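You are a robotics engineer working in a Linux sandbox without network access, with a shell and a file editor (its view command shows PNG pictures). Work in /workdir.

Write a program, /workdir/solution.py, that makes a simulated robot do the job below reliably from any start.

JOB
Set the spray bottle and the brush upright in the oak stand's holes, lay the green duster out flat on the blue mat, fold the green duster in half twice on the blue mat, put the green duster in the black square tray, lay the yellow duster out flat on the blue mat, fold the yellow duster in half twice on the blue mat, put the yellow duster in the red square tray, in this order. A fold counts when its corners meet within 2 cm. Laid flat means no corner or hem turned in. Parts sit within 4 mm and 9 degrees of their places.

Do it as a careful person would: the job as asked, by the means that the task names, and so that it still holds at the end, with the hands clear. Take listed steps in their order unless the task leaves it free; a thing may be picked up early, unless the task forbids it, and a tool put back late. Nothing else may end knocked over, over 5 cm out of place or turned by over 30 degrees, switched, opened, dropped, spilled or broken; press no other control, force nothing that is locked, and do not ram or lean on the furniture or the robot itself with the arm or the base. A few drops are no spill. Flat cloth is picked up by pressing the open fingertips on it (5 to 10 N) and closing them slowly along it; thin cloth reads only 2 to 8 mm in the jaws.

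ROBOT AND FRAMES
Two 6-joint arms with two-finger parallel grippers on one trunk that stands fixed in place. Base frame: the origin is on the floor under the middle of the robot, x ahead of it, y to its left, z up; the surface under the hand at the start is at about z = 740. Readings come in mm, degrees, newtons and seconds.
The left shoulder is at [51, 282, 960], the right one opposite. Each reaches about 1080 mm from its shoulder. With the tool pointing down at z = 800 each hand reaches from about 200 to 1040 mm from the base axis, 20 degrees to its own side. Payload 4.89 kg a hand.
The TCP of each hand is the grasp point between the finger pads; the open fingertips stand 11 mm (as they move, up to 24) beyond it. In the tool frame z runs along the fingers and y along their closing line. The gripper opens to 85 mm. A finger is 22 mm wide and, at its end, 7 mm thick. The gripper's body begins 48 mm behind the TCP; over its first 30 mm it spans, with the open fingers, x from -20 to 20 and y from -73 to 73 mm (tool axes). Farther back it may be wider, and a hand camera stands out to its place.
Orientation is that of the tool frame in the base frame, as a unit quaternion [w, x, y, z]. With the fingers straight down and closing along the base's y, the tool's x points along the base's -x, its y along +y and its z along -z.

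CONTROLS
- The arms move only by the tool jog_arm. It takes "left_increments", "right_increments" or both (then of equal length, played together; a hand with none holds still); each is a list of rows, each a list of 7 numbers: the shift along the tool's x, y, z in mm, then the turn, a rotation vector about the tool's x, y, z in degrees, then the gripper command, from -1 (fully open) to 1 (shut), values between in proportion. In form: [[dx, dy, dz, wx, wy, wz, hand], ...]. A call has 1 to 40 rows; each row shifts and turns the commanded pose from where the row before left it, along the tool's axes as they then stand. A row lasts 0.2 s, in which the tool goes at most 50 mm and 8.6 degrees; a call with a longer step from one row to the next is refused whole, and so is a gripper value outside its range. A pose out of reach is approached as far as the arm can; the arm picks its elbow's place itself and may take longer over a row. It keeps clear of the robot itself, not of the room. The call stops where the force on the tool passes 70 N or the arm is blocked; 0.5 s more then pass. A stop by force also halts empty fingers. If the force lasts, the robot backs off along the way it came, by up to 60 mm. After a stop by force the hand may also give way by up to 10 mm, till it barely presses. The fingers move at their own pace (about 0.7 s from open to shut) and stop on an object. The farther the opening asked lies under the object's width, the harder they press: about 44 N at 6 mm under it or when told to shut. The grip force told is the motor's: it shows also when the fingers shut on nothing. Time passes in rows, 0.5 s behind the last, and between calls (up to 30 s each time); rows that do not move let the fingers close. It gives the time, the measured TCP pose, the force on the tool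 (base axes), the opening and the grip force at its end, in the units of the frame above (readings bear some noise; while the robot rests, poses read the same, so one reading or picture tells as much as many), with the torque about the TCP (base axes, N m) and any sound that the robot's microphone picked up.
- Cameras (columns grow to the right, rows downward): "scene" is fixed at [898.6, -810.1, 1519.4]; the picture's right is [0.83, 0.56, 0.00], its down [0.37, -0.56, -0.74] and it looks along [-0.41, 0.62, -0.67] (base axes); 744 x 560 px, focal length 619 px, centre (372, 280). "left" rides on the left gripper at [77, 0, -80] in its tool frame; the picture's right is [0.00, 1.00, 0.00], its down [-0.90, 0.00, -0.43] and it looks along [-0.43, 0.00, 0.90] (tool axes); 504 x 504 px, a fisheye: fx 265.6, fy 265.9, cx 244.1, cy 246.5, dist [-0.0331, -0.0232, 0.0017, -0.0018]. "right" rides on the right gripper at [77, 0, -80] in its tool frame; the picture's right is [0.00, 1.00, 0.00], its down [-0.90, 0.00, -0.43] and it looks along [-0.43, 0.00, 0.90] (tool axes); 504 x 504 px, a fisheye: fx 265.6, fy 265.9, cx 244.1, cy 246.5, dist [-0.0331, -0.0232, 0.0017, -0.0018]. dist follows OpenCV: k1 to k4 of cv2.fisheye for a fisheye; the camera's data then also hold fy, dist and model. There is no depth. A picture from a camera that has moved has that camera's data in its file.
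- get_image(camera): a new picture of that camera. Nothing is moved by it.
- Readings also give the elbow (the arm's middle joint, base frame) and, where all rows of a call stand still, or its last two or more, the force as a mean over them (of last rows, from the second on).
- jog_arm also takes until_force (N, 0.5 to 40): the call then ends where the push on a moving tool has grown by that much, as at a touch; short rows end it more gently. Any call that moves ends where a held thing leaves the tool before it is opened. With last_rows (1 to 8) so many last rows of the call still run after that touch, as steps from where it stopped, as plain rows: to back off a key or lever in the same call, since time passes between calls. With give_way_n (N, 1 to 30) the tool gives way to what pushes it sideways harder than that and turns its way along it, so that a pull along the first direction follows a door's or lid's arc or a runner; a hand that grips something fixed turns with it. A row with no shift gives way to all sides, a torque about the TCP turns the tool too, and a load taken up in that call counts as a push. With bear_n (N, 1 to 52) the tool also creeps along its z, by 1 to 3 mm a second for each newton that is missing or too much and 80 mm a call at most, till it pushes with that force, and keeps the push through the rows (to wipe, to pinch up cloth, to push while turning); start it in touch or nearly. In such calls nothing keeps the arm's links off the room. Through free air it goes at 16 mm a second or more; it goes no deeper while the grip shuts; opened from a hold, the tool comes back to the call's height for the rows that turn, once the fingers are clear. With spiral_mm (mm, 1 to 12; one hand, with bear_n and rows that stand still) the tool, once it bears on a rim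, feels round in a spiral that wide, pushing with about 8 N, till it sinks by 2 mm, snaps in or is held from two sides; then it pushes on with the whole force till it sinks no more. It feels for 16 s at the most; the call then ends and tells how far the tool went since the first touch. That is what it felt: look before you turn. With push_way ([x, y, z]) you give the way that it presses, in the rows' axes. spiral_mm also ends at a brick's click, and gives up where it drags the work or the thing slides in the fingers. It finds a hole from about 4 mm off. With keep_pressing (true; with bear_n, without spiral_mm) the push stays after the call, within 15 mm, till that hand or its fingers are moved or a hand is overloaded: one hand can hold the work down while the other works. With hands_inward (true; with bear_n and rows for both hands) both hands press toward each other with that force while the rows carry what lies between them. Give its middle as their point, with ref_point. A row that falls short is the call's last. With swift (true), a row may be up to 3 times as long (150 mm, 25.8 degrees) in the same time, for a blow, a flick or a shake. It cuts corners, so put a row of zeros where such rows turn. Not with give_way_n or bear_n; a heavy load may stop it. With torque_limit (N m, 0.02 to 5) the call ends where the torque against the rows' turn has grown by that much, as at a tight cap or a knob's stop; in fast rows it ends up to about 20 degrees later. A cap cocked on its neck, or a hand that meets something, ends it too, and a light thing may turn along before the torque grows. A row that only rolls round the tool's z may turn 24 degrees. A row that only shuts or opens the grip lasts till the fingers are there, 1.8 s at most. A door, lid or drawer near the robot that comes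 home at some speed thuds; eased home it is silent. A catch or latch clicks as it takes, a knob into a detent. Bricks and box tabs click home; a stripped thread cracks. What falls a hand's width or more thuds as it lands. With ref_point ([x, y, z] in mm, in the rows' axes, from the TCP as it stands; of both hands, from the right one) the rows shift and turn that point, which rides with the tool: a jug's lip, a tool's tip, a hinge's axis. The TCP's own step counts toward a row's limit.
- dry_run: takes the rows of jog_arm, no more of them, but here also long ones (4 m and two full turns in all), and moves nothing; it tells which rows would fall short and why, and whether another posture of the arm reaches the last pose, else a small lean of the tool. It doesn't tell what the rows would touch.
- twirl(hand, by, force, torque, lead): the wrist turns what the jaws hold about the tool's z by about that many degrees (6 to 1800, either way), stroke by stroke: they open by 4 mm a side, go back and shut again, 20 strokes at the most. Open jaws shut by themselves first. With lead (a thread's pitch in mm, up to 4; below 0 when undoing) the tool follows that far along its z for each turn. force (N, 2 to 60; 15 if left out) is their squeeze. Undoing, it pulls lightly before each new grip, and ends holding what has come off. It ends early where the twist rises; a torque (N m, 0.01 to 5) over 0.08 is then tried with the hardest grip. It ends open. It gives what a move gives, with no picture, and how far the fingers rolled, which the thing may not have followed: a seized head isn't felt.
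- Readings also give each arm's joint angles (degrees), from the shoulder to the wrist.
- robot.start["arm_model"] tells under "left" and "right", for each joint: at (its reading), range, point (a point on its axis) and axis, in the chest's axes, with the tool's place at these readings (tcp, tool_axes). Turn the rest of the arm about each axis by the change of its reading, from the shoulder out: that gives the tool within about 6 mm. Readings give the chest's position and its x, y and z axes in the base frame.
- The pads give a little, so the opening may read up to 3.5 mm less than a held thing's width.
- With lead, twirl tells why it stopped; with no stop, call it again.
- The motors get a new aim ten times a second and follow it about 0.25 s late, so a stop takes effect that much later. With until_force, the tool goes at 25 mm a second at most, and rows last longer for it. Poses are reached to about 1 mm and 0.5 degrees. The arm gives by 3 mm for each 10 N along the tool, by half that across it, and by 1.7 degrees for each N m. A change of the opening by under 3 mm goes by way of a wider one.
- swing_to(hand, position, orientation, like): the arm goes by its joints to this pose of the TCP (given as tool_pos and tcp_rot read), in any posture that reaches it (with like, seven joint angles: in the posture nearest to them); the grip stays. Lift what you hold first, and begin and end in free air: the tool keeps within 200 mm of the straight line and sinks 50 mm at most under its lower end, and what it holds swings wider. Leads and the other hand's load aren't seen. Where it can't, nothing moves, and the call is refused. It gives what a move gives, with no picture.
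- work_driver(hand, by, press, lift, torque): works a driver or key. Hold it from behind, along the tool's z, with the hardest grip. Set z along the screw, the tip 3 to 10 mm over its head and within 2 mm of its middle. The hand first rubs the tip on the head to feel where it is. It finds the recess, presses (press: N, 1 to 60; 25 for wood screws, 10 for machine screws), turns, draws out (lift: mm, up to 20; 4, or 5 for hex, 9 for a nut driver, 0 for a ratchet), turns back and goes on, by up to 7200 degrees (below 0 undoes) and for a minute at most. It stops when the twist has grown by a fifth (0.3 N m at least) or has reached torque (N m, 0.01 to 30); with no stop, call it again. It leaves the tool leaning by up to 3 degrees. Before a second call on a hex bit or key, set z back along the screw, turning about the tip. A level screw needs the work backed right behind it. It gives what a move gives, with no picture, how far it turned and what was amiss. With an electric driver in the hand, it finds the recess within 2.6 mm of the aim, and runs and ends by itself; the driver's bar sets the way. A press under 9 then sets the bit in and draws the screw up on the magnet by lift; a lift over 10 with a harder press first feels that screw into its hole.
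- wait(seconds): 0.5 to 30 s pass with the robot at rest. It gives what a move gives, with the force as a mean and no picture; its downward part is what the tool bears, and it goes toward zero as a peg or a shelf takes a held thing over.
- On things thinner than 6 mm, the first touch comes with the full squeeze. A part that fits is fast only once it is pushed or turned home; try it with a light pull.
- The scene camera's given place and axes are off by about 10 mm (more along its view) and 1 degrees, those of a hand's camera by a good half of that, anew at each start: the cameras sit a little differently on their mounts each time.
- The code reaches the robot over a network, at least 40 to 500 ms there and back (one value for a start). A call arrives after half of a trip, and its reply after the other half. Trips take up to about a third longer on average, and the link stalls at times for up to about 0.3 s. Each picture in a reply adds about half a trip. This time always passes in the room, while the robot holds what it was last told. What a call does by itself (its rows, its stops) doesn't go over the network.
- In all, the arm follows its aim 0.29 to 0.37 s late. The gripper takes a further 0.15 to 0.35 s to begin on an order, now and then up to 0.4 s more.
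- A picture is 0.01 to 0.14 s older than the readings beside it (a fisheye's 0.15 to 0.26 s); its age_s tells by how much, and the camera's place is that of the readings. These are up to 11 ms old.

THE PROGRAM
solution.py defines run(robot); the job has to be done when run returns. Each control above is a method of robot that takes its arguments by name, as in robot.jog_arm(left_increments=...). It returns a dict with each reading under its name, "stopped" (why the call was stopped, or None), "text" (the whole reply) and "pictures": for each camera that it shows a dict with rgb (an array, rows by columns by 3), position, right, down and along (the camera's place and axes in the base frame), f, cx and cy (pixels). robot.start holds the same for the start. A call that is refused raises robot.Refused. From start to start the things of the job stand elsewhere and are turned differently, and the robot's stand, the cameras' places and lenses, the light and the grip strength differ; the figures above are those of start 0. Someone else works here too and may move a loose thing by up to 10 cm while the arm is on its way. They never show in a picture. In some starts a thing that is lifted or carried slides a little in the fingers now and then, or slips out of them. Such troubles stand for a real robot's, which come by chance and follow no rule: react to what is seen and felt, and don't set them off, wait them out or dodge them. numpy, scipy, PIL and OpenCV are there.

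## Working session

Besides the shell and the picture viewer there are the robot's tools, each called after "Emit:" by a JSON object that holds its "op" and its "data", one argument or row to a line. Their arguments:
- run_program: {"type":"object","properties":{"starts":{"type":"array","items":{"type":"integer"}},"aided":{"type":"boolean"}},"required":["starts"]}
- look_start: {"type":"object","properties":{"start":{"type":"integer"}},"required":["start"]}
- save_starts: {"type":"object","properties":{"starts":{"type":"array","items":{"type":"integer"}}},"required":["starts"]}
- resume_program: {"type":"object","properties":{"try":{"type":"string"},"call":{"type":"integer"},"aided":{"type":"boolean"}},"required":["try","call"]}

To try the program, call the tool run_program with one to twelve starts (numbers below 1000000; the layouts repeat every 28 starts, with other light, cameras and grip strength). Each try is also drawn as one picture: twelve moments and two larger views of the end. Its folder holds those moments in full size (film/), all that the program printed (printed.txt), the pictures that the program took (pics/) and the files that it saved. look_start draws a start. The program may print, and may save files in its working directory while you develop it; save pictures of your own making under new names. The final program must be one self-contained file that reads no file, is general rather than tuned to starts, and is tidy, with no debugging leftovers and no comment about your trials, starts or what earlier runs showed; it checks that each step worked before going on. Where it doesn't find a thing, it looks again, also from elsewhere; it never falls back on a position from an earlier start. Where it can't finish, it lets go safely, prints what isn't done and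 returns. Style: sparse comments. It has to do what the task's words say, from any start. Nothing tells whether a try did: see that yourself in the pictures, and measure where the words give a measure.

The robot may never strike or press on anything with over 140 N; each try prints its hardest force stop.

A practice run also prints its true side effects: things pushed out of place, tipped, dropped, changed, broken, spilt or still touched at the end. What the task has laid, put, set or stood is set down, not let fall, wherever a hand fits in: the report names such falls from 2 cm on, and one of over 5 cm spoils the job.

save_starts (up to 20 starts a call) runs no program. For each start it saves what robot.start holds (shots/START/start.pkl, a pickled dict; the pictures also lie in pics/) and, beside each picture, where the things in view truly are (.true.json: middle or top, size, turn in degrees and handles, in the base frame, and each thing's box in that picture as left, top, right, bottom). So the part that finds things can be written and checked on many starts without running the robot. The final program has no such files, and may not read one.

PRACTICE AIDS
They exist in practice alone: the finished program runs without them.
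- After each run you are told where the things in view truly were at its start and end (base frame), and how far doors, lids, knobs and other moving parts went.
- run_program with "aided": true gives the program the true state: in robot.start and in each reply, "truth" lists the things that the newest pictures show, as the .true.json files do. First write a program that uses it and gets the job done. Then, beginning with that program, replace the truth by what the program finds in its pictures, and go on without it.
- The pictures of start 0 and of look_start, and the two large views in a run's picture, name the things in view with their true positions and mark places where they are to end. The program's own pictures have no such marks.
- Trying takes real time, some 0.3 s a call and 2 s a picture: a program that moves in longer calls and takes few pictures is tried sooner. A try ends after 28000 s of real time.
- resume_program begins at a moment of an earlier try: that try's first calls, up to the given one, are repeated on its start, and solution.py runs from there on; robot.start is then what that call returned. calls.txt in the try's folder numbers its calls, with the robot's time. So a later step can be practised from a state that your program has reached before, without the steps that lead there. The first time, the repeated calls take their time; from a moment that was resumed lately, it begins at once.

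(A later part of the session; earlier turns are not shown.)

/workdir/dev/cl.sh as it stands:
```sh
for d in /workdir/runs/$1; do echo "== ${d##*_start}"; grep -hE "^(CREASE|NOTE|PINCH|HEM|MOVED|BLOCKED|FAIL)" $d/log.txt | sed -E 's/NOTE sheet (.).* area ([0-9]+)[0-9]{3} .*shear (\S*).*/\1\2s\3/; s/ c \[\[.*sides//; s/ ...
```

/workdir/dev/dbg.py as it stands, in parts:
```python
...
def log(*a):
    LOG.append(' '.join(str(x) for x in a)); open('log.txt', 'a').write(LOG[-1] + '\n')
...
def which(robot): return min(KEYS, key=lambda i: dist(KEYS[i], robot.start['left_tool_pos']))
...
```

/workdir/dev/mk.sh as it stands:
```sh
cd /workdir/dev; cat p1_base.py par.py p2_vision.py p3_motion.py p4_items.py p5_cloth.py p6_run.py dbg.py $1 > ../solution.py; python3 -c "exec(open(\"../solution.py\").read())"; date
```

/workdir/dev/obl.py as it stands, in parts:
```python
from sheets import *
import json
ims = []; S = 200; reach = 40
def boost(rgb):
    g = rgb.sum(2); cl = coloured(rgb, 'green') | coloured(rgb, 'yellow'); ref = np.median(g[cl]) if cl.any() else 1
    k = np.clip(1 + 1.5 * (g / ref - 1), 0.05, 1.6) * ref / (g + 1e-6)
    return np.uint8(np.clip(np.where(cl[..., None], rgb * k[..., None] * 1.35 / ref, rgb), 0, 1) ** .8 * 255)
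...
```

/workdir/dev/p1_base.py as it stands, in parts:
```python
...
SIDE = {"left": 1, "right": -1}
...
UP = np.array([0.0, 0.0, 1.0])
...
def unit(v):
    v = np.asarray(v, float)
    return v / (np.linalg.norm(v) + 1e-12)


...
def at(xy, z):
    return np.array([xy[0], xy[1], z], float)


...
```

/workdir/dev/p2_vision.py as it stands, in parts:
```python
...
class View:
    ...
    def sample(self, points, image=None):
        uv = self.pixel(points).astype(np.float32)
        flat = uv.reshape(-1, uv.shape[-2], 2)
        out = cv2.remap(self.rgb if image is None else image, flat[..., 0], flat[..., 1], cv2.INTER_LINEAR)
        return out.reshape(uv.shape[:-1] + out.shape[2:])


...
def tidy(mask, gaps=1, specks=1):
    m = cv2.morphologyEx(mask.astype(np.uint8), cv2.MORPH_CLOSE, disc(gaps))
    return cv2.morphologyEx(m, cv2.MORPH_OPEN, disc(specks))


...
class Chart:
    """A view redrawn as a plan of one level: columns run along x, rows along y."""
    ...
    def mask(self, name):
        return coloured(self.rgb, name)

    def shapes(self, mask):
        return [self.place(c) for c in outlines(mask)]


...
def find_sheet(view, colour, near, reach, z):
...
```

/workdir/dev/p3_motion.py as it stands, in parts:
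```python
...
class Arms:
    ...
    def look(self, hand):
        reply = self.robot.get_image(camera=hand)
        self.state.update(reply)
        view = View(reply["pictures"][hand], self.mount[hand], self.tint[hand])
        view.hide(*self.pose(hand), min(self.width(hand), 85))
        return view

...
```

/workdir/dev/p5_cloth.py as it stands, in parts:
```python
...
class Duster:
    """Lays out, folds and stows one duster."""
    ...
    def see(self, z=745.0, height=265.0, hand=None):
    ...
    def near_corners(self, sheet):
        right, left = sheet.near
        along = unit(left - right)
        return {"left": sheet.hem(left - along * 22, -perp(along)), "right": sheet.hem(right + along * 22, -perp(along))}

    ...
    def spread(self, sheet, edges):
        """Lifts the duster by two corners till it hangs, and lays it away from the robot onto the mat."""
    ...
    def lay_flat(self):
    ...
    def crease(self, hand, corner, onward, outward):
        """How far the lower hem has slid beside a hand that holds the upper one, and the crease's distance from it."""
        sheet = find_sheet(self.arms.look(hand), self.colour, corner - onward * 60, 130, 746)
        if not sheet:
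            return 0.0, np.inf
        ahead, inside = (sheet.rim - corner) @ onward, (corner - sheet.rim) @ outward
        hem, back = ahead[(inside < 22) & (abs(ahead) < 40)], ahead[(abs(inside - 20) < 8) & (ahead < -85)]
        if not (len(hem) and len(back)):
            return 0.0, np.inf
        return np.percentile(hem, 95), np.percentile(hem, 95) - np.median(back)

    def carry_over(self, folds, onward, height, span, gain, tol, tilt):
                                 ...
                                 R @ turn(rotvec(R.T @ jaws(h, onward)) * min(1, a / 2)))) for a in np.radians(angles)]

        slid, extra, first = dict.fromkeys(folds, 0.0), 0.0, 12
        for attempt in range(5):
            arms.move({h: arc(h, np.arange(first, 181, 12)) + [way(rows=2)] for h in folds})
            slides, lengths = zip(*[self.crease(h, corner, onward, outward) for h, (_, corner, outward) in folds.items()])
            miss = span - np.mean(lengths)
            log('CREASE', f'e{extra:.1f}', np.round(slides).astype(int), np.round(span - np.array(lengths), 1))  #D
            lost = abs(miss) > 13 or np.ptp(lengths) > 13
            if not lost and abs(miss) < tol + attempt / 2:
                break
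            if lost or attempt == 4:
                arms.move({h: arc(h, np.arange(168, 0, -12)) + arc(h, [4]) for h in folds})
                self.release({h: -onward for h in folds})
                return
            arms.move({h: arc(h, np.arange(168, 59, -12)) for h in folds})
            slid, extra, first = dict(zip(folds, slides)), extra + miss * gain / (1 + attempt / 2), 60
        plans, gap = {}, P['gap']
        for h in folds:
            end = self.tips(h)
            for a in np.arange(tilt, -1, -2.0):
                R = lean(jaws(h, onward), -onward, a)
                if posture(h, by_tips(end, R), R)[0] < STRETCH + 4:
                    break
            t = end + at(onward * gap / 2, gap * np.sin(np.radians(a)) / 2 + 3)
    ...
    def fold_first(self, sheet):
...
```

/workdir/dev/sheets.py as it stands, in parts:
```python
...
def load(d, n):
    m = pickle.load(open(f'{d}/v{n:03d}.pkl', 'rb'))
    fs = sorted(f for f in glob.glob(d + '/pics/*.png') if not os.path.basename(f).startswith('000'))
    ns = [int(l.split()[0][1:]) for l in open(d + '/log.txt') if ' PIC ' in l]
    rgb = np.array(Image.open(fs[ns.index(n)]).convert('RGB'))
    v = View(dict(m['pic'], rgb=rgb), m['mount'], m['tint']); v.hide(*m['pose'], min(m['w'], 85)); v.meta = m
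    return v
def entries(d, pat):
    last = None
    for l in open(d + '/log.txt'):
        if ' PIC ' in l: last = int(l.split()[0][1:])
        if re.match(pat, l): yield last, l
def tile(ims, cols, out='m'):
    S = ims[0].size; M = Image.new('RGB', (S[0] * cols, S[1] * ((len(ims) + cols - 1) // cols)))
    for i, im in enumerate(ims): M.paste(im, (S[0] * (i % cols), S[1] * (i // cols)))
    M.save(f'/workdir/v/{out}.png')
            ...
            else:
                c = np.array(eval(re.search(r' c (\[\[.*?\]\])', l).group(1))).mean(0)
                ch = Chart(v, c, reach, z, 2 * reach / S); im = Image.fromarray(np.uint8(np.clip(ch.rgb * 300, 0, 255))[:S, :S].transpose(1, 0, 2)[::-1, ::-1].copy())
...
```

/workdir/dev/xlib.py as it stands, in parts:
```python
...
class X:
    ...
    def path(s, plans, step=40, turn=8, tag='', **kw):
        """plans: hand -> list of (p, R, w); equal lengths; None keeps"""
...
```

```bash
cd /workdir/dev; python3 - <<'E'
s=open('p5_cloth.py').read()
s=s.replace('''        sheet = find_sheet(self.arms.look(hand), self.colour, corner - onward * 60, 130, 746)
        if not sheet:
            return 0.0, np.inf
        ahead, inside = (sheet.rim - corner) @ onward, (corner - sheet.rim) @ outward
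''','''        chart = Chart(self.arms.look(hand), corner - onward * 60, 130, 746)
        rim = np.vstack([np.zeros((0, 2))] + chart.shapes(tidy(chart.mask(self.colour), 2, 4)))
        ahead, inside = (rim - corner) @ onward, (corner - rim) @ outward
''')
s=s.replace('''            lost = abs(miss) > 13 or np.ptp(lengths) > 13
            if not lost and abs(miss) < tol + attempt / 2:''','''            lost = abs(miss) > 13 or np.ptp(lengths) > 13
            lost = lost or P.get('loop')  #D
            if not lost and abs(miss) < tol + attempt:''')
s=s.replace("extra + miss * gain / (1 + attempt / 2), 60","max(extra + miss * gain / (1 + attempt / 2), -5), 60")
open('p5_cloth.py','w').write(s)
E
cat > par.py <<'E'

P = dict(w=36, d=26, side=0, w1=30, d1=19.5, in1=30, short1=19, skew1=3, bias=6, arc1=102.5, tilt1=30, gap=30, span1=130.5, gain1=1.0, tol1=2,
         in2=55, w2=38, d2=27, t2=10, f2=9, least2=4, shut2=0, short2=8, pull2=2, z2=770, arc2=94.5, tilt2=25, span2=142, gain2=0.6, tol2=3,
         k2=1.5, shut3=0, over=36, from_end=55, tilt3=45, cam=90, back3=-12,
         lay3=((88, 875, 40), (85, 845, 40), (52, 803, 40), (24, 774, 38), (0, 752, 35)))

E
cat > m_x.py <<'E'

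def setup(robot):
    P.update(skip=1, once=1, oblique=1)
    _finish = Duster.finish
    def finish(self):
        if self.colour == 'yellow':
            P['loop'] = 1
            for i in range(6):
                P['in1'] = (19, 42)[(i + which(robot)) % 2]
                sheet = self.lay_flat(); log('IN1', P['in1']); self.fold_first(sheet)
                sheet = self.see(); self.spread(sheet, self.near_corners(sheet))
            P['loop'] = 0
        P['in1'] = (19, 42)[which(robot) % 2]
        _finish(self)
    Duster.finish = finish
E
sh mk.sh m_x.py
```

```text
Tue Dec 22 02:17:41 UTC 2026
```

Emit:
{"op": "run_program", "data": {
  "starts": [9,17,18,26]
}}

```text
start 9: the program ran to its end; ended at 1121 s after 550 calls; force stops 0; side effects: none; picture: runs/034_start9/film.png
truly, at the start (base frame, mm): oak stand middle [811.0, -435.0, 756.0], turned 173.0 degrees; spray bottle middle [578.0, -366.0, 790.0], turned -91.0 degrees; dusting brush middle [705.0, -374.0, 780.0], turned 44.0 degrees; green duster middle [680.0, 421.0, 751.0]; blue mat top [785.0, 45.0, 742.0], turned -90.0 degrees; duster tray black top [671.0, -231.0, 744.0], turned -92.0 degrees; yellow duster middle [936.0, 352.0, 753.0]; duster tray red top [885.0, -261.0, 744.0], turned -85.0 degrees; square tray middle [671.0, -231.0, 750.0], turned -92.0 degrees; square tray middle [885.0, -261.0, 750.0], turned -85.0 degrees
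truly, at the end (base frame, mm): oak stand middle [811.0, -435.0, 756.0], turned 173.0 degrees; spray bottle middle [578.0, -366.0, 790.0], turned -91.0 degrees; dusting brush middle [705.0, -374.0, 780.0], turned 44.0 degrees; green duster middle [671.0, -230.0, 757.0]; blue mat top [785.0, 45.0, 742.0], turned -90.0 degrees; duster tray black top [671.0, -231.0, 744.0], turned -92.0 degrees; yellow duster middle [892.0, -258.0, 757.0]; duster tray red top [885.0, -261.0, 744.0], turned -85.0 degrees

start 17: the program ran to its end; ended at 1151 s after 495 calls; force stops 0; side effects: none; picture: runs/034_start17/film.png
truly, at the start (base frame, mm): oak stand middle [716.0, -435.0, 756.0], turned 93.0 degrees; spray bottle middle [530.0, -473.0, 790.0], turned -49.0 degrees; dusting brush middle [637.0, -410.0, 780.0], turned 148.0 degrees; green duster middle [569.0, 412.0, 751.0]; blue mat top [685.0, 45.0, 742.0], turned -90.0 degrees; duster tray black top [573.0, -245.0, 744.0], turned -81.0 degrees; yellow duster middle [836.0, 399.0, 753.0]; duster tray red top [780.0, -235.0, 744.0], turned -90.0 degrees; square tray middle [573.0, -245.0, 750.0], turned -81.0 degrees; square tray middle [780.0, -235.0, 750.0], turned -90.0 degrees
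truly, at the end (base frame, mm): oak stand middle [716.0, -435.0, 756.0], turned 93.0 degrees; spray bottle middle [530.0, -473.0, 790.0], turned -49.0 degrees; dusting brush middle [637.0, -410.0, 780.0], turned 148.0 degrees; green duster middle [574.0, -240.0, 757.0]; blue mat top [685.0, 45.0, 742.0], turned -90.0 degrees; duster tray black top [573.0, -245.0, 744.0], turned -81.0 degrees; yellow duster middle [775.0, -235.0, 758.0]; duster tray red top [780.0, -235.0, 744.0], turned -90.0 degrees; square tray middle [573.0, -245.0, 750.0], turned -81.0 degrees

start 18: the program ran to its end; ended at 1139 s after 557 calls; force stops 0; side effects: none; picture: runs/034_start18/film.png
truly, at the start (base frame, mm): oak stand middle [787.0, -473.0, 756.0], turned -63.0 degrees; spray bottle middle [691.0, -479.0, 790.0], turned 17.0 degrees; dusting brush middle [613.0, -461.0, 780.0], turned 123.0 degrees; green duster middle [525.0, 322.0, 751.0]; blue mat top [635.0, -5.0, 742.0], turned -90.0 degrees; duster tray black top [528.0, -282.0, 744.0], turned -86.0 degrees; yellow duster middle [803.0, 366.0, 753.0]; duster tray red top [723.0, -285.0, 744.0], turned -91.0 degrees
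truly, at the end (base frame, mm): oak stand middle [787.0, -473.0, 756.0], turned -63.0 degrees; spray bottle middle [691.0, -479.0, 790.0], turned 17.0 degrees; dusting brush middle [613.0, -461.0, 780.0], turned 123.0 degrees; green duster middle [535.0, -279.0, 757.0]; blue mat top [635.0, -5.0, 742.0], turned -90.0 degrees; duster tray black top [528.0, -282.0, 744.0], turned -86.0 degrees; yellow duster middle [723.0, -283.0, 760.0]; duster tray red top [723.0, -285.0, 744.0], turned -91.0 degrees; square tray middle [528.0, -282.0, 750.0], turned -86.0 degrees

start 26: the program ran to its end; ended at 1155 s after 501 calls; force stops 0; side effects: none; picture: runs/034_start26/film.png
truly, at the start (base frame, mm): oak stand middle [693.0, -479.0, 756.0], turned 150.0 degrees; spray bottle middle [560.0, -475.0, 790.0], turned 148.0 degrees; dusting brush middle [489.0, -440.0, 780.0], turned -84.0 degrees; green duster middle [581.0, 341.0, 751.0]; blue mat top [685.0, -5.0, 742.0], turned -90.0 degrees; duster tray black top [551.0, -283.0, 744.0], turned -91.0 degrees; yellow duster middle [833.0, 329.0, 753.0]; duster tray red top [805.0, -279.0, 744.0], turned -91.0 degrees; square tray middle [551.0, -283.0, 750.0], turned -91.0 degrees; square tray middle [805.0, -279.0, 750.0], turned -91.0 degrees
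truly, at the end (base frame, mm): oak stand middle [693.0, -479.0, 756.0], turned 150.0 degrees; spray bottle middle [560.0, -475.0, 790.0], turned 148.0 degrees; dusting brush middle [489.0, -440.0, 780.0], turned -84.0 degrees; green duster middle [561.0, -280.0, 757.0]; blue mat top [685.0, -5.0, 742.0], turned -90.0 degrees; duster tray black top [551.0, -283.0, 744.0], turned -91.0 degrees; yellow duster middle [803.0, -280.0, 758.0]; duster tray red top [805.0, -279.0, 744.0], turned -91.0 degrees; square tray middle [551.0, -283.0, 750.0], turned -91.0 degrees
```

```bash
cd /workdir/dev; cat > t_in.py <<'E'
from sheets import *
rows={19:[],42:[]}; S=130
for d in sorted(glob.glob('/workdir/runs/034*')):
    cur=None
    for n,l in entries(d,'IN1|CREASE|PINCH'):
        if l.startswith('IN1'): cur=int(l.split()[1]); continue
        if cur and l.startswith('PINCH'): pw=l[6:].strip(); continue
        if cur and l.startswith('CREASE'):
            print(d[-2:],cur,pw,l[12:].strip())
            for k in (n-1,n):
                v=load(d,k); im=Image.fromarray(np.uint8(np.clip(v.pic['rgb']*1.5,0,255))).crop((170,185,330,345)).resize((S,S)); ImageDraw.Draw(im).text((2,2),f'{d[-2:]} {cur} {v.meta["hand"][0]}',fill=(255,0,255)); rows[cur].append(im)
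            cur=None
pad=lambda r:r+[Image.new('RGB',(S,S))]*(-len(r)%12)
tile(pad(rows[19])+pad(rows[42]),12)
E
python3 t_in.py | sort -k2,2n -s; for d in ../runs/034*; do grep -h "NOTE sheet y" $d/log.txt | sed -E 's/.*area ([0-9]+)[0-9]{3} .*shear (\S*).*/\1s\2/' | tr '\n' ' '; echo; done
```

```text
17 19 [5.3, 5.0] [ -4 -11] [1.5 4.1]
17 19 [2.2, 5.1] [-8  1] [ 4.6 -2.6]
17 19 [3.4, 4.7] [ 0 -6] [-1.5  1.6]
18 19 [2.6, 3.8] [-3 -5] [7.5 9.4]
18 19 [4.0, 3.5] [-1 -7] [ 0.6 -0.2]
18 19 [4.0, 3.5] [-1 -7] [ 1.5 -0.2]
26 19 [4.2, 4.4] [ 0 -4] [1.  2.4]
26 19 [4.9, 5.6] [ 0 -8] [0.4 0.8]
26 19 [4.9, 3.5] [-4 -5] [ 3.4 -0.4]
t9 19 [4.6, 4.2] [ 1 -9] [-1.5 -1. ]
t9 19 [4.2, 3.9] [-2 -3] [-2.5 -5. ]
t9 19 [4.2, 3.5] [-2 -7] [-0.5 -2.7]
17 42 [6.2, 2.5] [-1 -2] [4.7 0.4]
17 42 [5.2, 6.1] [-4 -4] [ 0.4 -0.6]
17 42 [5.5, 4.7] [-2 -2] [-0.5 -0.4]
18 42 [3.8, 4.7] [-3 -6] [6.6 7.3]
18 42 [3.9, 3.9] [-2 -4] [ 3.5 -2. ]
18 42 [4.2, 3.5] [-7 -4] [ 5.3 -3.3]
26 42 [4.6, 3.3] [-7 -1] [ 7.9 -4.4]
26 42 [3.8, 3.7] [-9  1] [ 2.  -1.5]
26 42 [3.9, 3.9] [-5 -6] [ 3.4 -0.9]
t9 42 [4.7, 4.1] [-3 -4] [ 5.4 -0.6]
t9 42 [4.1, 4.0] [-4 -6] [-0.5 -5.3]
t9 42 [4.1, 3.8] [-2 -8] [ 4.3 -4.5]
45s-9 62s-1 65s-2 65s6 66s-7 66s3 66s-7 66s1 66s-9 66s2 66s-8 66s5 65s-8 
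45s-9 62s-1 65s-3 65s4 65s-4 66s3 65s-8 65s3 65s-6 65s2 65s-5 66s2 65s-5 65s0 
45s-10 45s-10 52s10 65s5 65s-5 66s1 65s-7 65s2 65s-6 66s3 66s-7 66s-1 
45s-10 62s-4 64s-3 65s2 66s-7 65s7 66s-7 66s2 66s-7 66s4 66s-4 66s3 66s-6 66s4 66s-7 
```

View /workdir/v/m.png

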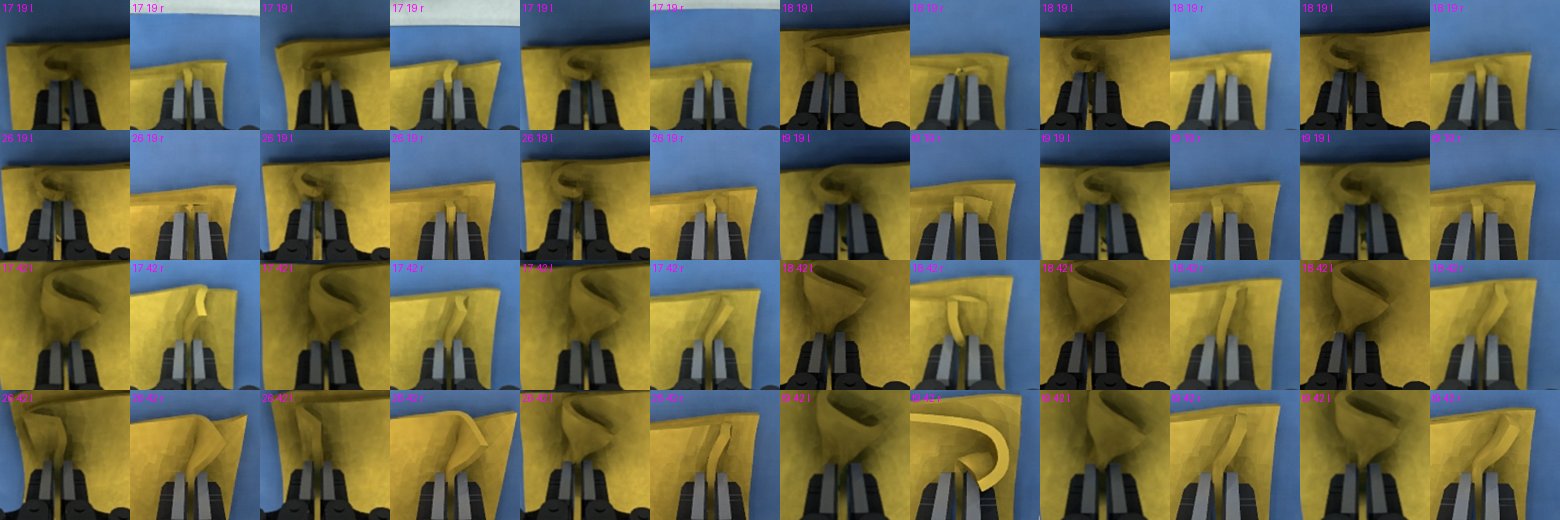

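```bash
cd /workdir/dev; python3 cor.py '034*' 'SHOT out2' 8; cp ../v/m.png ../v/m1.png; python3 obl.py '034*' 8; python3 -c "
from PIL import Image
a=Image.open('/workdir/v/m1.png'); b=Image.open('/workdir/v/m.png'); M=Image.new('RGB',(1600,a.size[1]+b.size[1])); M.paste(a,(0,0)); M.paste(b,(0,a.size[1])); M.save('/workdir/v/m.png')"; for d in ../runs/034*; do grep -hE "NOTE (fold|stow)|CREASE" $d/log.txt | awk '/NOTE fold1 green/{print p} /NOTE (fold1 yellow)/{q=p "|" $0} /NOTE fold2/{print q; q=""; print p} {p=$0}' | sed -E 's/ c \[\[.*sides//; s/size.*//; s/NOTE //' | tr '\n' ' '; echo; done
```

```text
CREASE e0.0 [-7 -3] [ 2.9 -0.5]  CREASE e0.0 [0] [1.3] CREASE e0.0 [-4 -2] [-0.6 -0.4]|fold1 yellow [127.  269.  129.7 257. ]  CREASE e1.9 [-2] [-1.3] 
CREASE e0.0 [-3 -4] [ 0.5 -2.5]  CREASE e5.3 [-1] [-2.7] CREASE e0.0 [-6 -2] [ 1.8 -2.9]|fold1 yellow [120.2 265.8 130.3 257.4]  CREASE e0.0 [-5] [0.5] 
CREASE e0.0 [-7 -3] [ 1.9 -1.4]  CREASE e3.9 [-2] [-2.7] CREASE e0.0 [-7 -3] [ 5.7 -3.8]|fold1 yellow [125.6 270.5 127.4 258.1]  CREASE e0.0 [-2] [0.] 
CREASE e-3.2 [-4 -6] [ 0.7 -3.5]  CREASE e1.0 [-5] [-4.1] CREASE e-3.0 [ 1 -9] [-0.8 -4.1]|fold1 yellow [129.  271.5 129.2 260. ]  CREASE e-3.5 [-2] [2.1] 
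```

View /workdir/v/m.png

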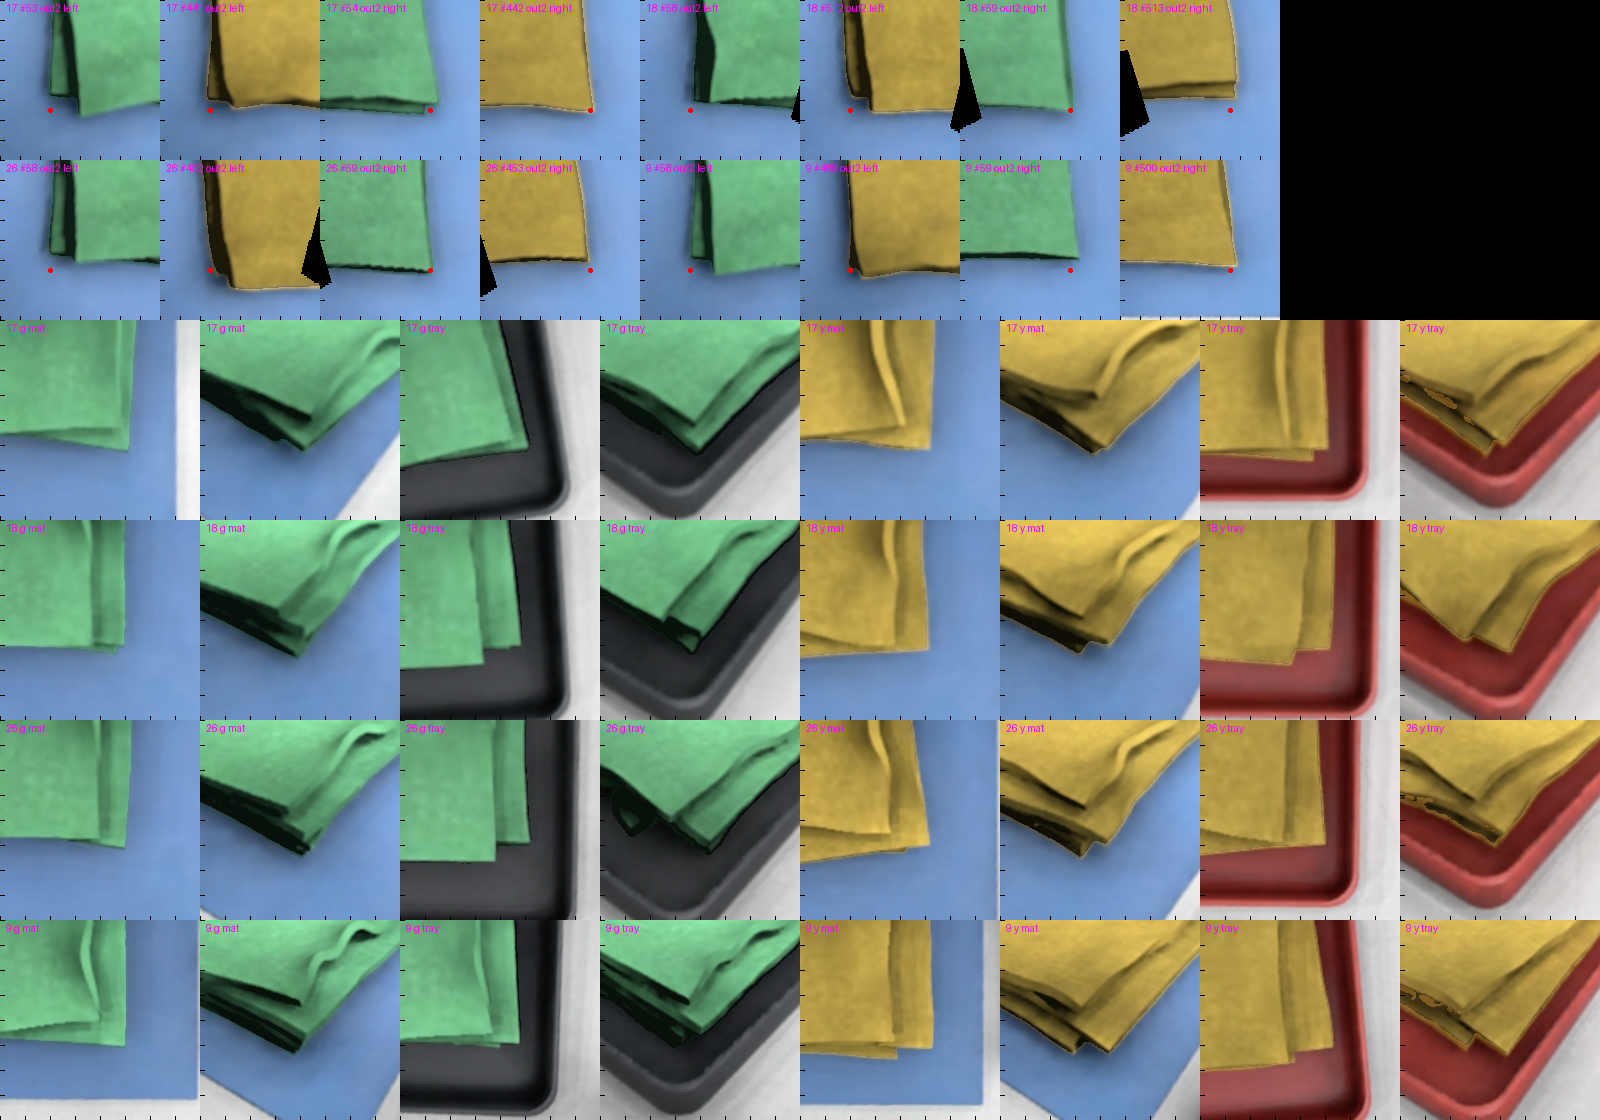

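```bash
cd /workdir/dev; cat > t_f2.py <<'E'
from sheets import *
ims=[]
for d in sys.argv[1:]:
    d='/workdir/runs/'+d; last=None
    for n,l in entries(d,'CREASE|NOTE fold2'):
        if l.startswith('CREASE'): last=n; continue
        v=load(d,last); rgb=v.pic['rgb'].astype(float); rgb=np.uint8(np.clip(rgb/np.percentile(rgb[200:330,120:380].max(2),95),0,1)**.7*255)
        im=Image.fromarray(rgb).crop((110,170,390,350)).resize((530,340),Image.BICUBIC); ImageDraw.Draw(im).text((2,2),d[-7:],fill=(255,0,255)); ims.append(im)
tile(ims,3)
E
python3 t_f2.py 034_start18 034_start26 034_start17
```

```text
(no output)
```

View /workdir/v/m.png

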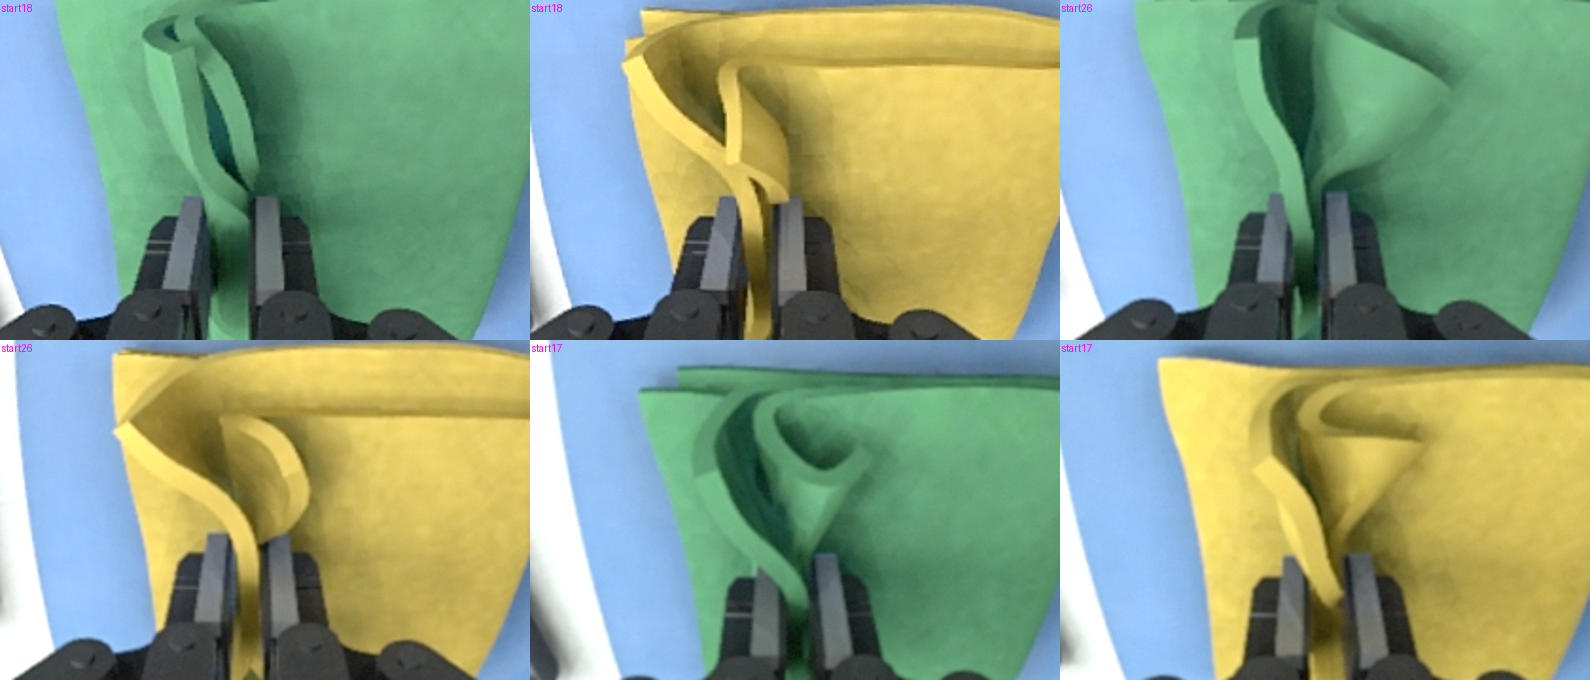

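```bash
cd /workdir/dev; sed -i 's/in1=30, short1=19, skew1=3, bias=6/in1=19, short1=19, skew1=2, bias=7/' par.py
cat > m_x.py <<'E'

def setup(robot):
    P.update(skip=1, once=1, oblique=1)
    A, B, C, D = dict(tilt2=48), dict(d2=22, w2=32, short2=13), dict(in2=35), dict(z2=783, short2=12)
    P.update({2: A, 4: A, 5: B, 7: B, 8: C, 11: C, 15: D, 16: D}[which(robot)])
E
sh mk.sh m_x.py
```

```text
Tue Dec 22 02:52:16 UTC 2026
```

Emit:
{"op": "run_program", "data": {
  "starts": [2,4,5,7,8,11,15,16]
}}

```text
start 2: the program ran to its end; ended at 459 s after 227 calls; force stops 0; side effects: none; picture: runs/035_start2/film.png
truly, at the start (base frame, mm): oak stand middle [738.0, -509.0, 756.0], turned -30.0 degrees; spray bottle middle [567.0, -556.0, 790.0], turned 78.0 degrees; dusting brush middle [579.0, -487.0, 780.0], turned 69.0 degrees; green duster middle [570.0, 314.0, 751.0]; blue mat top [685.0, -5.0, 742.0], turned -90.0 degrees; duster tray black top [553.0, -294.0, 744.0], turned -85.0 degrees; yellow duster middle [833.0, 340.0, 753.0]; duster tray red top [792.0, -311.0, 744.0], turned -116.0 degrees
truly, at the end (base frame, mm): oak stand middle [738.0, -509.0, 756.0], turned -30.0 degrees; spray bottle middle [567.0, -556.0, 790.0], turned 78.0 degrees; dusting brush middle [579.0, -487.0, 780.0], turned 69.0 degrees; green duster middle [553.0, -291.0, 757.0]; blue mat top [685.0, -5.0, 742.0], turned -90.0 degrees; duster tray black top [553.0, -294.0, 744.0], turned -85.0 degrees; yellow duster middle [794.0, -309.0, 759.0]; duster tray red top [792.0, -311.0, 744.0], turned -116.0 degrees; square tray middle [553.0, -294.0, 750.0], turned -85.0 degrees

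start 4: the program ran to its end; ended at 442 s after 216 calls; force stops 0; side effects: none; picture: runs/035_start4/film.png
truly, at the start (base frame, mm): oak stand middle [584.0, -511.0, 756.0], turned 58.0 degrees; spray bottle middle [810.0, -506.0, 790.0], turned -33.0 degrees; dusting brush middle [495.0, -424.0, 780.0], turned -86.0 degrees; green duster middle [571.0, 325.0, 751.0]; blue mat top [685.0, -5.0, 742.0], turned -90.0 degrees; duster tray black top [591.0, -280.0, 744.0], turned -91.0 degrees; yellow duster middle [864.0, 349.0, 753.0]; duster tray red top [817.0, -304.0, 744.0], turned -105.0 degrees
truly, at the end (base frame, mm): oak stand middle [584.0, -511.0, 756.0], turned 58.0 degrees; spray bottle middle [810.0, -506.0, 790.0], turned -33.0 degrees; dusting brush middle [495.0, -424.0, 780.0], turned -86.0 degrees; green duster middle [591.0, -279.0, 757.0]; blue mat top [685.0, -5.0, 742.0], turned -90.0 degrees; duster tray black top [591.0, -280.0, 744.0], turned -91.0 degrees; yellow duster middle [823.0, -303.0, 758.0]; duster tray red top [817.0, -304.0, 744.0], turned -105.0 degrees; square tray middle [591.0, -280.0, 750.0], turned -91.0 degrees

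start 5: the program ran to its end; ended at 589 s after 298 calls; force stops 0; side effects: none; picture: runs/035_start5/film.png
truly, at the start (base frame, mm): oak stand middle [559.0, -497.0, 756.0], turned 85.0 degrees; spray bottle middle [799.0, -458.0, 790.0], turned 27.0 degrees; dusting brush middle [659.0, -470.0, 780.0], turned -172.0 degrees; green duster middle [558.0, 307.0, 751.0]; blue mat top [685.0, -5.0, 742.0], turned -90.0 degrees; duster tray black top [565.0, -316.0, 744.0], turned -98.0 degrees; yellow duster middle [822.0, 361.0, 753.0]; duster tray red top [780.0, -290.0, 744.0], turned -92.0 degrees; square tray middle [565.0, -316.0, 750.0], turned -98.0 degrees; square tray middle [780.0, -290.0, 750.0], turned -92.0 degrees
truly, at the end (base frame, mm): oak stand middle [559.0, -497.0, 756.0], turned 85.0 degrees; spray bottle middle [799.0, -458.0, 790.0], turned 27.0 degrees; dusting brush middle [659.0, -470.0, 780.0], turned -172.0 degrees; green duster middle [564.0, -317.0, 757.0]; blue mat top [685.0, -5.0, 742.0], turned -90.0 degrees; duster tray black top [565.0, -316.0, 744.0], turned -98.0 degrees; yellow duster middle [781.0, -291.0, 758.0]; duster tray red top [780.0, -290.0, 744.0], turned -92.0 degrees; square tray middle [565.0, -316.0, 750.0], turned -98.0 degrees

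start 7: the program ran to its end; ended at 450 s after 208 calls; force stops 0; side effects: none; picture: runs/035_start7/film.png
truly, at the start (base frame, mm): oak stand middle [687.0, -396.0, 756.0], turned 169.0 degrees; spray bottle middle [885.0, -476.0, 790.0], turned 158.0 degrees; dusting brush middle [790.0, -460.0, 780.0], turned -69.0 degrees; green duster middle [675.0, 397.0, 751.0]; blue mat top [785.0, 45.0, 742.0], turned -90.0 degrees; duster tray black top [692.0, -232.0, 744.0], turned -88.0 degrees; yellow duster middle [906.0, 411.0, 753.0]; duster tray red top [913.0, -264.0, 744.0], turned -79.0 degrees; square tray middle [692.0, -232.0, 750.0], turned -88.0 degrees; square tray middle [913.0, -264.0, 750.0], turned -79.0 degrees
truly, at the end (base frame, mm): oak stand middle [687.0, -396.0, 756.0], turned 169.0 degrees; spray bottle middle [885.0, -476.0, 790.0], turned 158.0 degrees; dusting brush middle [790.0, -460.0, 780.0], turned -69.0 degrees; green duster middle [695.0, -232.0, 757.0]; blue mat top [785.0, 45.0, 742.0], turned -90.0 degrees; duster tray black top [692.0, -232.0, 744.0], turned -88.0 degrees; yellow duster middle [915.0, -264.0, 757.0]; duster tray red top [913.0, -264.0, 744.0], turned -79.0 degrees

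start 8: the program ran to its end; ended at 455 s after 207 calls; force stops 0; side effects: none; picture: runs/035_start8/film.png
truly, at the start (base frame, mm): oak stand middle [759.0, -470.0, 756.0], turned -37.0 degrees; spray bottle middle [498.0, -432.0, 790.0], turned -48.0 degrees; dusting brush middle [575.0, -466.0, 780.0], turned -79.0 degrees; green duster middle [562.0, 382.0, 751.0]; blue mat top [685.0, 45.0, 742.0], turned -90.0 degrees; duster tray black top [561.0, -276.0, 744.0], turned -94.0 degrees; yellow duster middle [854.0, 414.0, 753.0]; duster tray red top [778.0, -283.0, 744.0], turned -74.0 degrees; square tray middle [561.0, -276.0, 750.0], turned -94.0 degrees; square tray middle [778.0, -283.0, 750.0], turned -74.0 degrees
truly, at the end (base frame, mm): oak stand middle [759.0, -470.0, 756.0], turned -37.0 degrees; spray bottle middle [498.0, -432.0, 790.0], turned -48.0 degrees; dusting brush middle [575.0, -466.0, 780.0], turned -79.0 degrees; green duster middle [563.0, -275.0, 757.0]; blue mat top [685.0, 45.0, 742.0], turned -90.0 degrees; duster tray black top [561.0, -276.0, 744.0], turned -94.0 degrees; yellow duster middle [776.0, -284.0, 757.0]; duster tray red top [778.0, -283.0, 744.0], turned -74.0 degrees; square tray middle [561.0, -276.0, 750.0], turned -94.0 degrees

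start 11: the program ran to its end; ended at 414 s after 204 calls; force stops 0; side effects: none; picture: runs/035_start11/film.png
truly, at the start (base frame, mm): oak stand middle [729.0, -476.0, 756.0], turned 117.0 degrees; spray bottle middle [560.0, -429.0, 790.0], turned -120.0 degrees; dusting brush middle [627.0, -462.0, 780.0], turned 83.0 degrees; green duster middle [578.0, 353.0, 751.0]; blue mat top [685.0, 45.0, 742.0], turned -90.0 degrees; duster tray black top [586.0, -242.0, 744.0], turned -92.0 degrees; yellow duster middle [827.0, 439.0, 753.0]; duster tray red top [781.0, -253.0, 744.0], turned -86.0 degrees; square tray middle [586.0, -242.0, 750.0], turned -92.0 degrees; square tray middle [781.0, -253.0, 750.0], turned -86.0 degrees
truly, at the end (base frame, mm): oak stand middle [729.0, -476.0, 756.0], turned 117.0 degrees; spray bottle middle [560.0, -429.0, 790.0], turned -120.0 degrees; dusting brush middle [627.0, -462.0, 780.0], turned 83.0 degrees; green duster middle [597.0, -243.0, 758.0]; blue mat top [685.0, 45.0, 742.0], turned -90.0 degrees; duster tray black top [586.0, -242.0, 744.0], turned -92.0 degrees; yellow duster middle [786.0, -246.0, 760.0]; duster tray red top [781.0, -253.0, 744.0], turned -86.0 degrees; square tray middle [586.0, -242.0, 750.0], turned -92.0 degrees

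start 15: the program ran to its end; ended at 509 s after 231 calls; force stops 0; side effects: none; picture: runs/035_start15/film.png
truly, at the start (base frame, mm): oak stand middle [844.0, -475.0, 756.0], turned -24.0 degrees; spray bottle middle [530.0, -464.0, 790.0], turned 12.0 degrees; dusting brush middle [616.0, -480.0, 780.0], turned 95.0 degrees; green duster middle [623.0, 338.0, 751.0]; blue mat top [735.0, -5.0, 742.0], turned -90.0 degrees; duster tray black top [617.0, -329.0, 744.0], turned -92.0 degrees; yellow duster middle [896.0, 296.0, 753.0]; duster tray red top [854.0, -306.0, 744.0], turned -96.0 degrees; square tray middle [617.0, -329.0, 750.0], turned -92.0 degrees; square tray middle [854.0, -306.0, 750.0], turned -96.0 degrees
truly, at the end (base frame, mm): oak stand middle [844.0, -475.0, 756.0], turned -24.0 degrees; spray bottle middle [530.0, -464.0, 790.0], turned 12.0 degrees; dusting brush middle [616.0, -480.0, 780.0], turned 95.0 degrees; green duster middle [628.0, -326.0, 757.0]; blue mat top [735.0, -5.0, 742.0], turned -90.0 degrees; duster tray black top [617.0, -329.0, 744.0], turned -92.0 degrees; yellow duster middle [867.0, -306.0, 757.0]; duster tray red top [854.0, -306.0, 744.0], turned -96.0 degrees; square tray middle [617.0, -329.0, 750.0], turned -92.0 degrees

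start 16: the program ran to its end; ended at 489 s after 197 calls; force stops 0; side effects: none; picture: runs/035_start16/film.png
truly, at the start (base frame, mm): oak stand middle [777.0, -433.0, 756.0], turned -39.0 degrees; spray bottle middle [510.0, -463.0, 790.0], turned 140.0 degrees; dusting brush middle [622.0, -493.0, 780.0], turned 128.0 degrees; green duster middle [568.0, 398.0, 751.0]; blue mat top [685.0, 45.0, 742.0], turned -90.0 degrees; duster tray black top [575.0, -248.0, 744.0], turned -81.0 degrees; yellow duster middle [864.0, 416.0, 753.0]; duster tray red top [803.0, -265.0, 744.0], turned -83.0 degrees; square tray middle [803.0, -265.0, 750.0], turned -83.0 degrees; square tray middle [575.0, -248.0, 750.0], turned -81.0 degrees
truly, at the end (base frame, mm): oak stand middle [777.0, -433.0, 756.0], turned -39.0 degrees; spray bottle middle [510.0, -463.0, 790.0], turned 140.0 degrees; dusting brush middle [622.0, -493.0, 780.0], turned 128.0 degrees; green duster middle [579.0, -247.0, 757.0]; blue mat top [685.0, 45.0, 742.0], turned -90.0 degrees; duster tray black top [575.0, -248.0, 744.0], turned -81.0 degrees; yellow duster middle [802.0, -263.0, 758.0]; duster tray red top [803.0, -265.0, 744.0], turned -83.0 degrees; square tray middle [575.0, -248.0, 750.0], turned -81.0 degrees
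```

```bash
cd /workdir/dev; cat > o2.py <<'E'
from sheets import *
import json
exec(open('obl.py').read().split('for d in')[0].split('import json')[1])
S=160; ims=[]
for d in sorted(glob.glob('/workdir/runs/' + sys.argv[1]),key=lambda d:int(d.split('start')[1])):
    if not os.path.exists(d+'/log.txt'): continue
    row=[]; c1=None
    def add(im,t):
        im=Image.fromarray(im); D=ImageDraw.Draw(im)
        for i in range(0,S,25): D.line((i,S-4,i,S),fill='black'); D.line((0,i,4,i),fill='black')
        D.text((6,2),d.split('start')[1]+' '+t,fill=(255,0,255)); row.append(im)
    top=lambda v,c,z: boost(Chart(v,c,32,z,64/S).rgb[:S,:S]).transpose(1,0,2)[::-1,::-1].copy()
    for n,l in entries(d,'NOTE sheet|SHOT out2|TOP|OBL'):
        if l.startswith('NOTE'): c1=np.array(eval(re.search(r' c (\[\[.*?\]\])', l).group(1))); continue
        v=load(d,n)
        if l.startswith('SHOT'):
            h=v.meta['hand']; add(top(v,c1[3 if h=='left' else 0]+[10,-8*SIDE[h]],748),'f1 '+h); continue
        c=np.array(json.loads(l[l.index('[['):]))[0]
        if l[0]=='T': add(top(v,c+10,756),l[4:l.index('[[')])
        elif 'tray' in l:
            o=at(c+6,757); z=unit(o-v.pos); x=unit(np.cross(z,UP)); y=np.cross(z,x); m=np.linspace(-32,32,S)
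            add(boost(v.sample(o+m[None,:,None]*x+m[:,None,None]*y)),'')
    ims+=row+[Image.new('RGB',(S,S))]*(-len(row)%5)
tile(ims,10)
E
python3 o2.py '035*'; sh cl.sh '035*' '^h|^[gy][0-9]|^pushed' | sed -E 's/fold[12] \[[^]]*\] A[0-9]* //g; s/stow.*//; s/p\[[0-9.]+,[0-9.]+\]\|//g'
```

```text
== 11
e0.0 [-6 0] [2.3 -2.4]||p[6.4]|e0.0 [2] [-4.2]|e-2.5 [0] [-0.2]||p[9.5] 
p[5.8]|e0.0 [-3 -4] [4.5 5.3]|e4.9 [-3 -1] [0.5 0.4]||p[8.1]|e0.0 [-6] [0.6]||p[9.5] 
== 15
e0.0 [-6 -3] [0.5 -1.3]||p[8.0]|e0.0 [-1] [2.2]||p[9.8] 
MOVED|e0.0 [1 -7] [-3.1 -0.1]||p[10.0]|e0.0 [1] [4.3]|e2.6 [1] [4.3]|e4.3 [1] [2.3]||p[9.3] 
== 16
e0.0 [-7 -3] [2.5 -0.5]||p[7.1]|e0.0 [0] [2.9]||p[11.5] 
p[4.4]|e0.0 [0 -2] [4.4 -0.5]||p[8.5]|e0.0 [-2] [6.4]|e3.8 [-1] [4.7]|e5.7 [-1] [3.5]||p[11.2] 
== 2
e0.0 [-6 -1] [0.5 -2.4]||p[7.1]|e0.0 [-1] [-1.6]||p[11.2] 
MOVED|e0.0 [0 -3] [-0.5 -1.6]||p[9.4]|e0.0 [-1] [3.6]|e2.2 [0] [1.1]||p[13.4] 
== 4
e0.0 [-9 0] [0.5 -3.4]||p[7.7]|e0.0 [-2] [-1.7]||p[10.8] 
p[2.8]||e0.0 [-3 1] [0.5 -2.6]||p[8.0]|e0.0 [-5] [-1.1]||p[9.6] 
== 5
e0.0 [-9 -4] [4.6 0.2]|e2.4 [-8 -4] [2.1 14.7]|e8.0 [-7 -4] [-0.8 29.1]||e0.0 [-2 -2] [3.3 -1.2]||p[6.7]|e0.0 [-6] [-3.1]|e-1.9 [-6] [-2.3]||p[10.7] 
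MOVED|e0.0 [-3 -1] [7.5 10.4]|e9.0 [-3 0] [1.5 26.2]||e0.0 [0 1] [6.5 10.4]|e8.4 [0 1] [1.5 3.3]||p[7.0]|e0.0 [-1] [-5]|e-3.0 [-3] [-2.9]||p[8.9] 
== 7
e0.0 [-6 -2] [1.5 -2.4]||p[6.5]|e0.0 [-2] [-9.4]|e-5.0 [-3] [-6.4]|e-5.0 [-3] [-6.4]|e-5.0 [-4] [-6.5]|e-5.0 [-4] [-6.4]||p[14.5] 
p[5.9]|e0.0 [-1 -1] [1.4 -1.5]||p[7.7]|e0.0 [-3] [-8.1]|e-4.8 [-4] [-3]||p[10.8] 
== 8
e0.0 [-8 2] [0.5 -1.5]||p[7.2]|e0.0 [-2] [-6.2]|e-3.7 [-2] [-4.1]|e-5.0 [-3] [-2.4]||p[11.1] 
p[5.3]|e0.0 [-3 -3] [8.3 2.6]|e5.4 [-3 -3] [3.4 0.7]||p[7.4]|e0.0 [-5] [-6.7]|e-4.0 [-3] [-5.5]|e-5.0 [-3] [-4.8]||p[10.0] 
```

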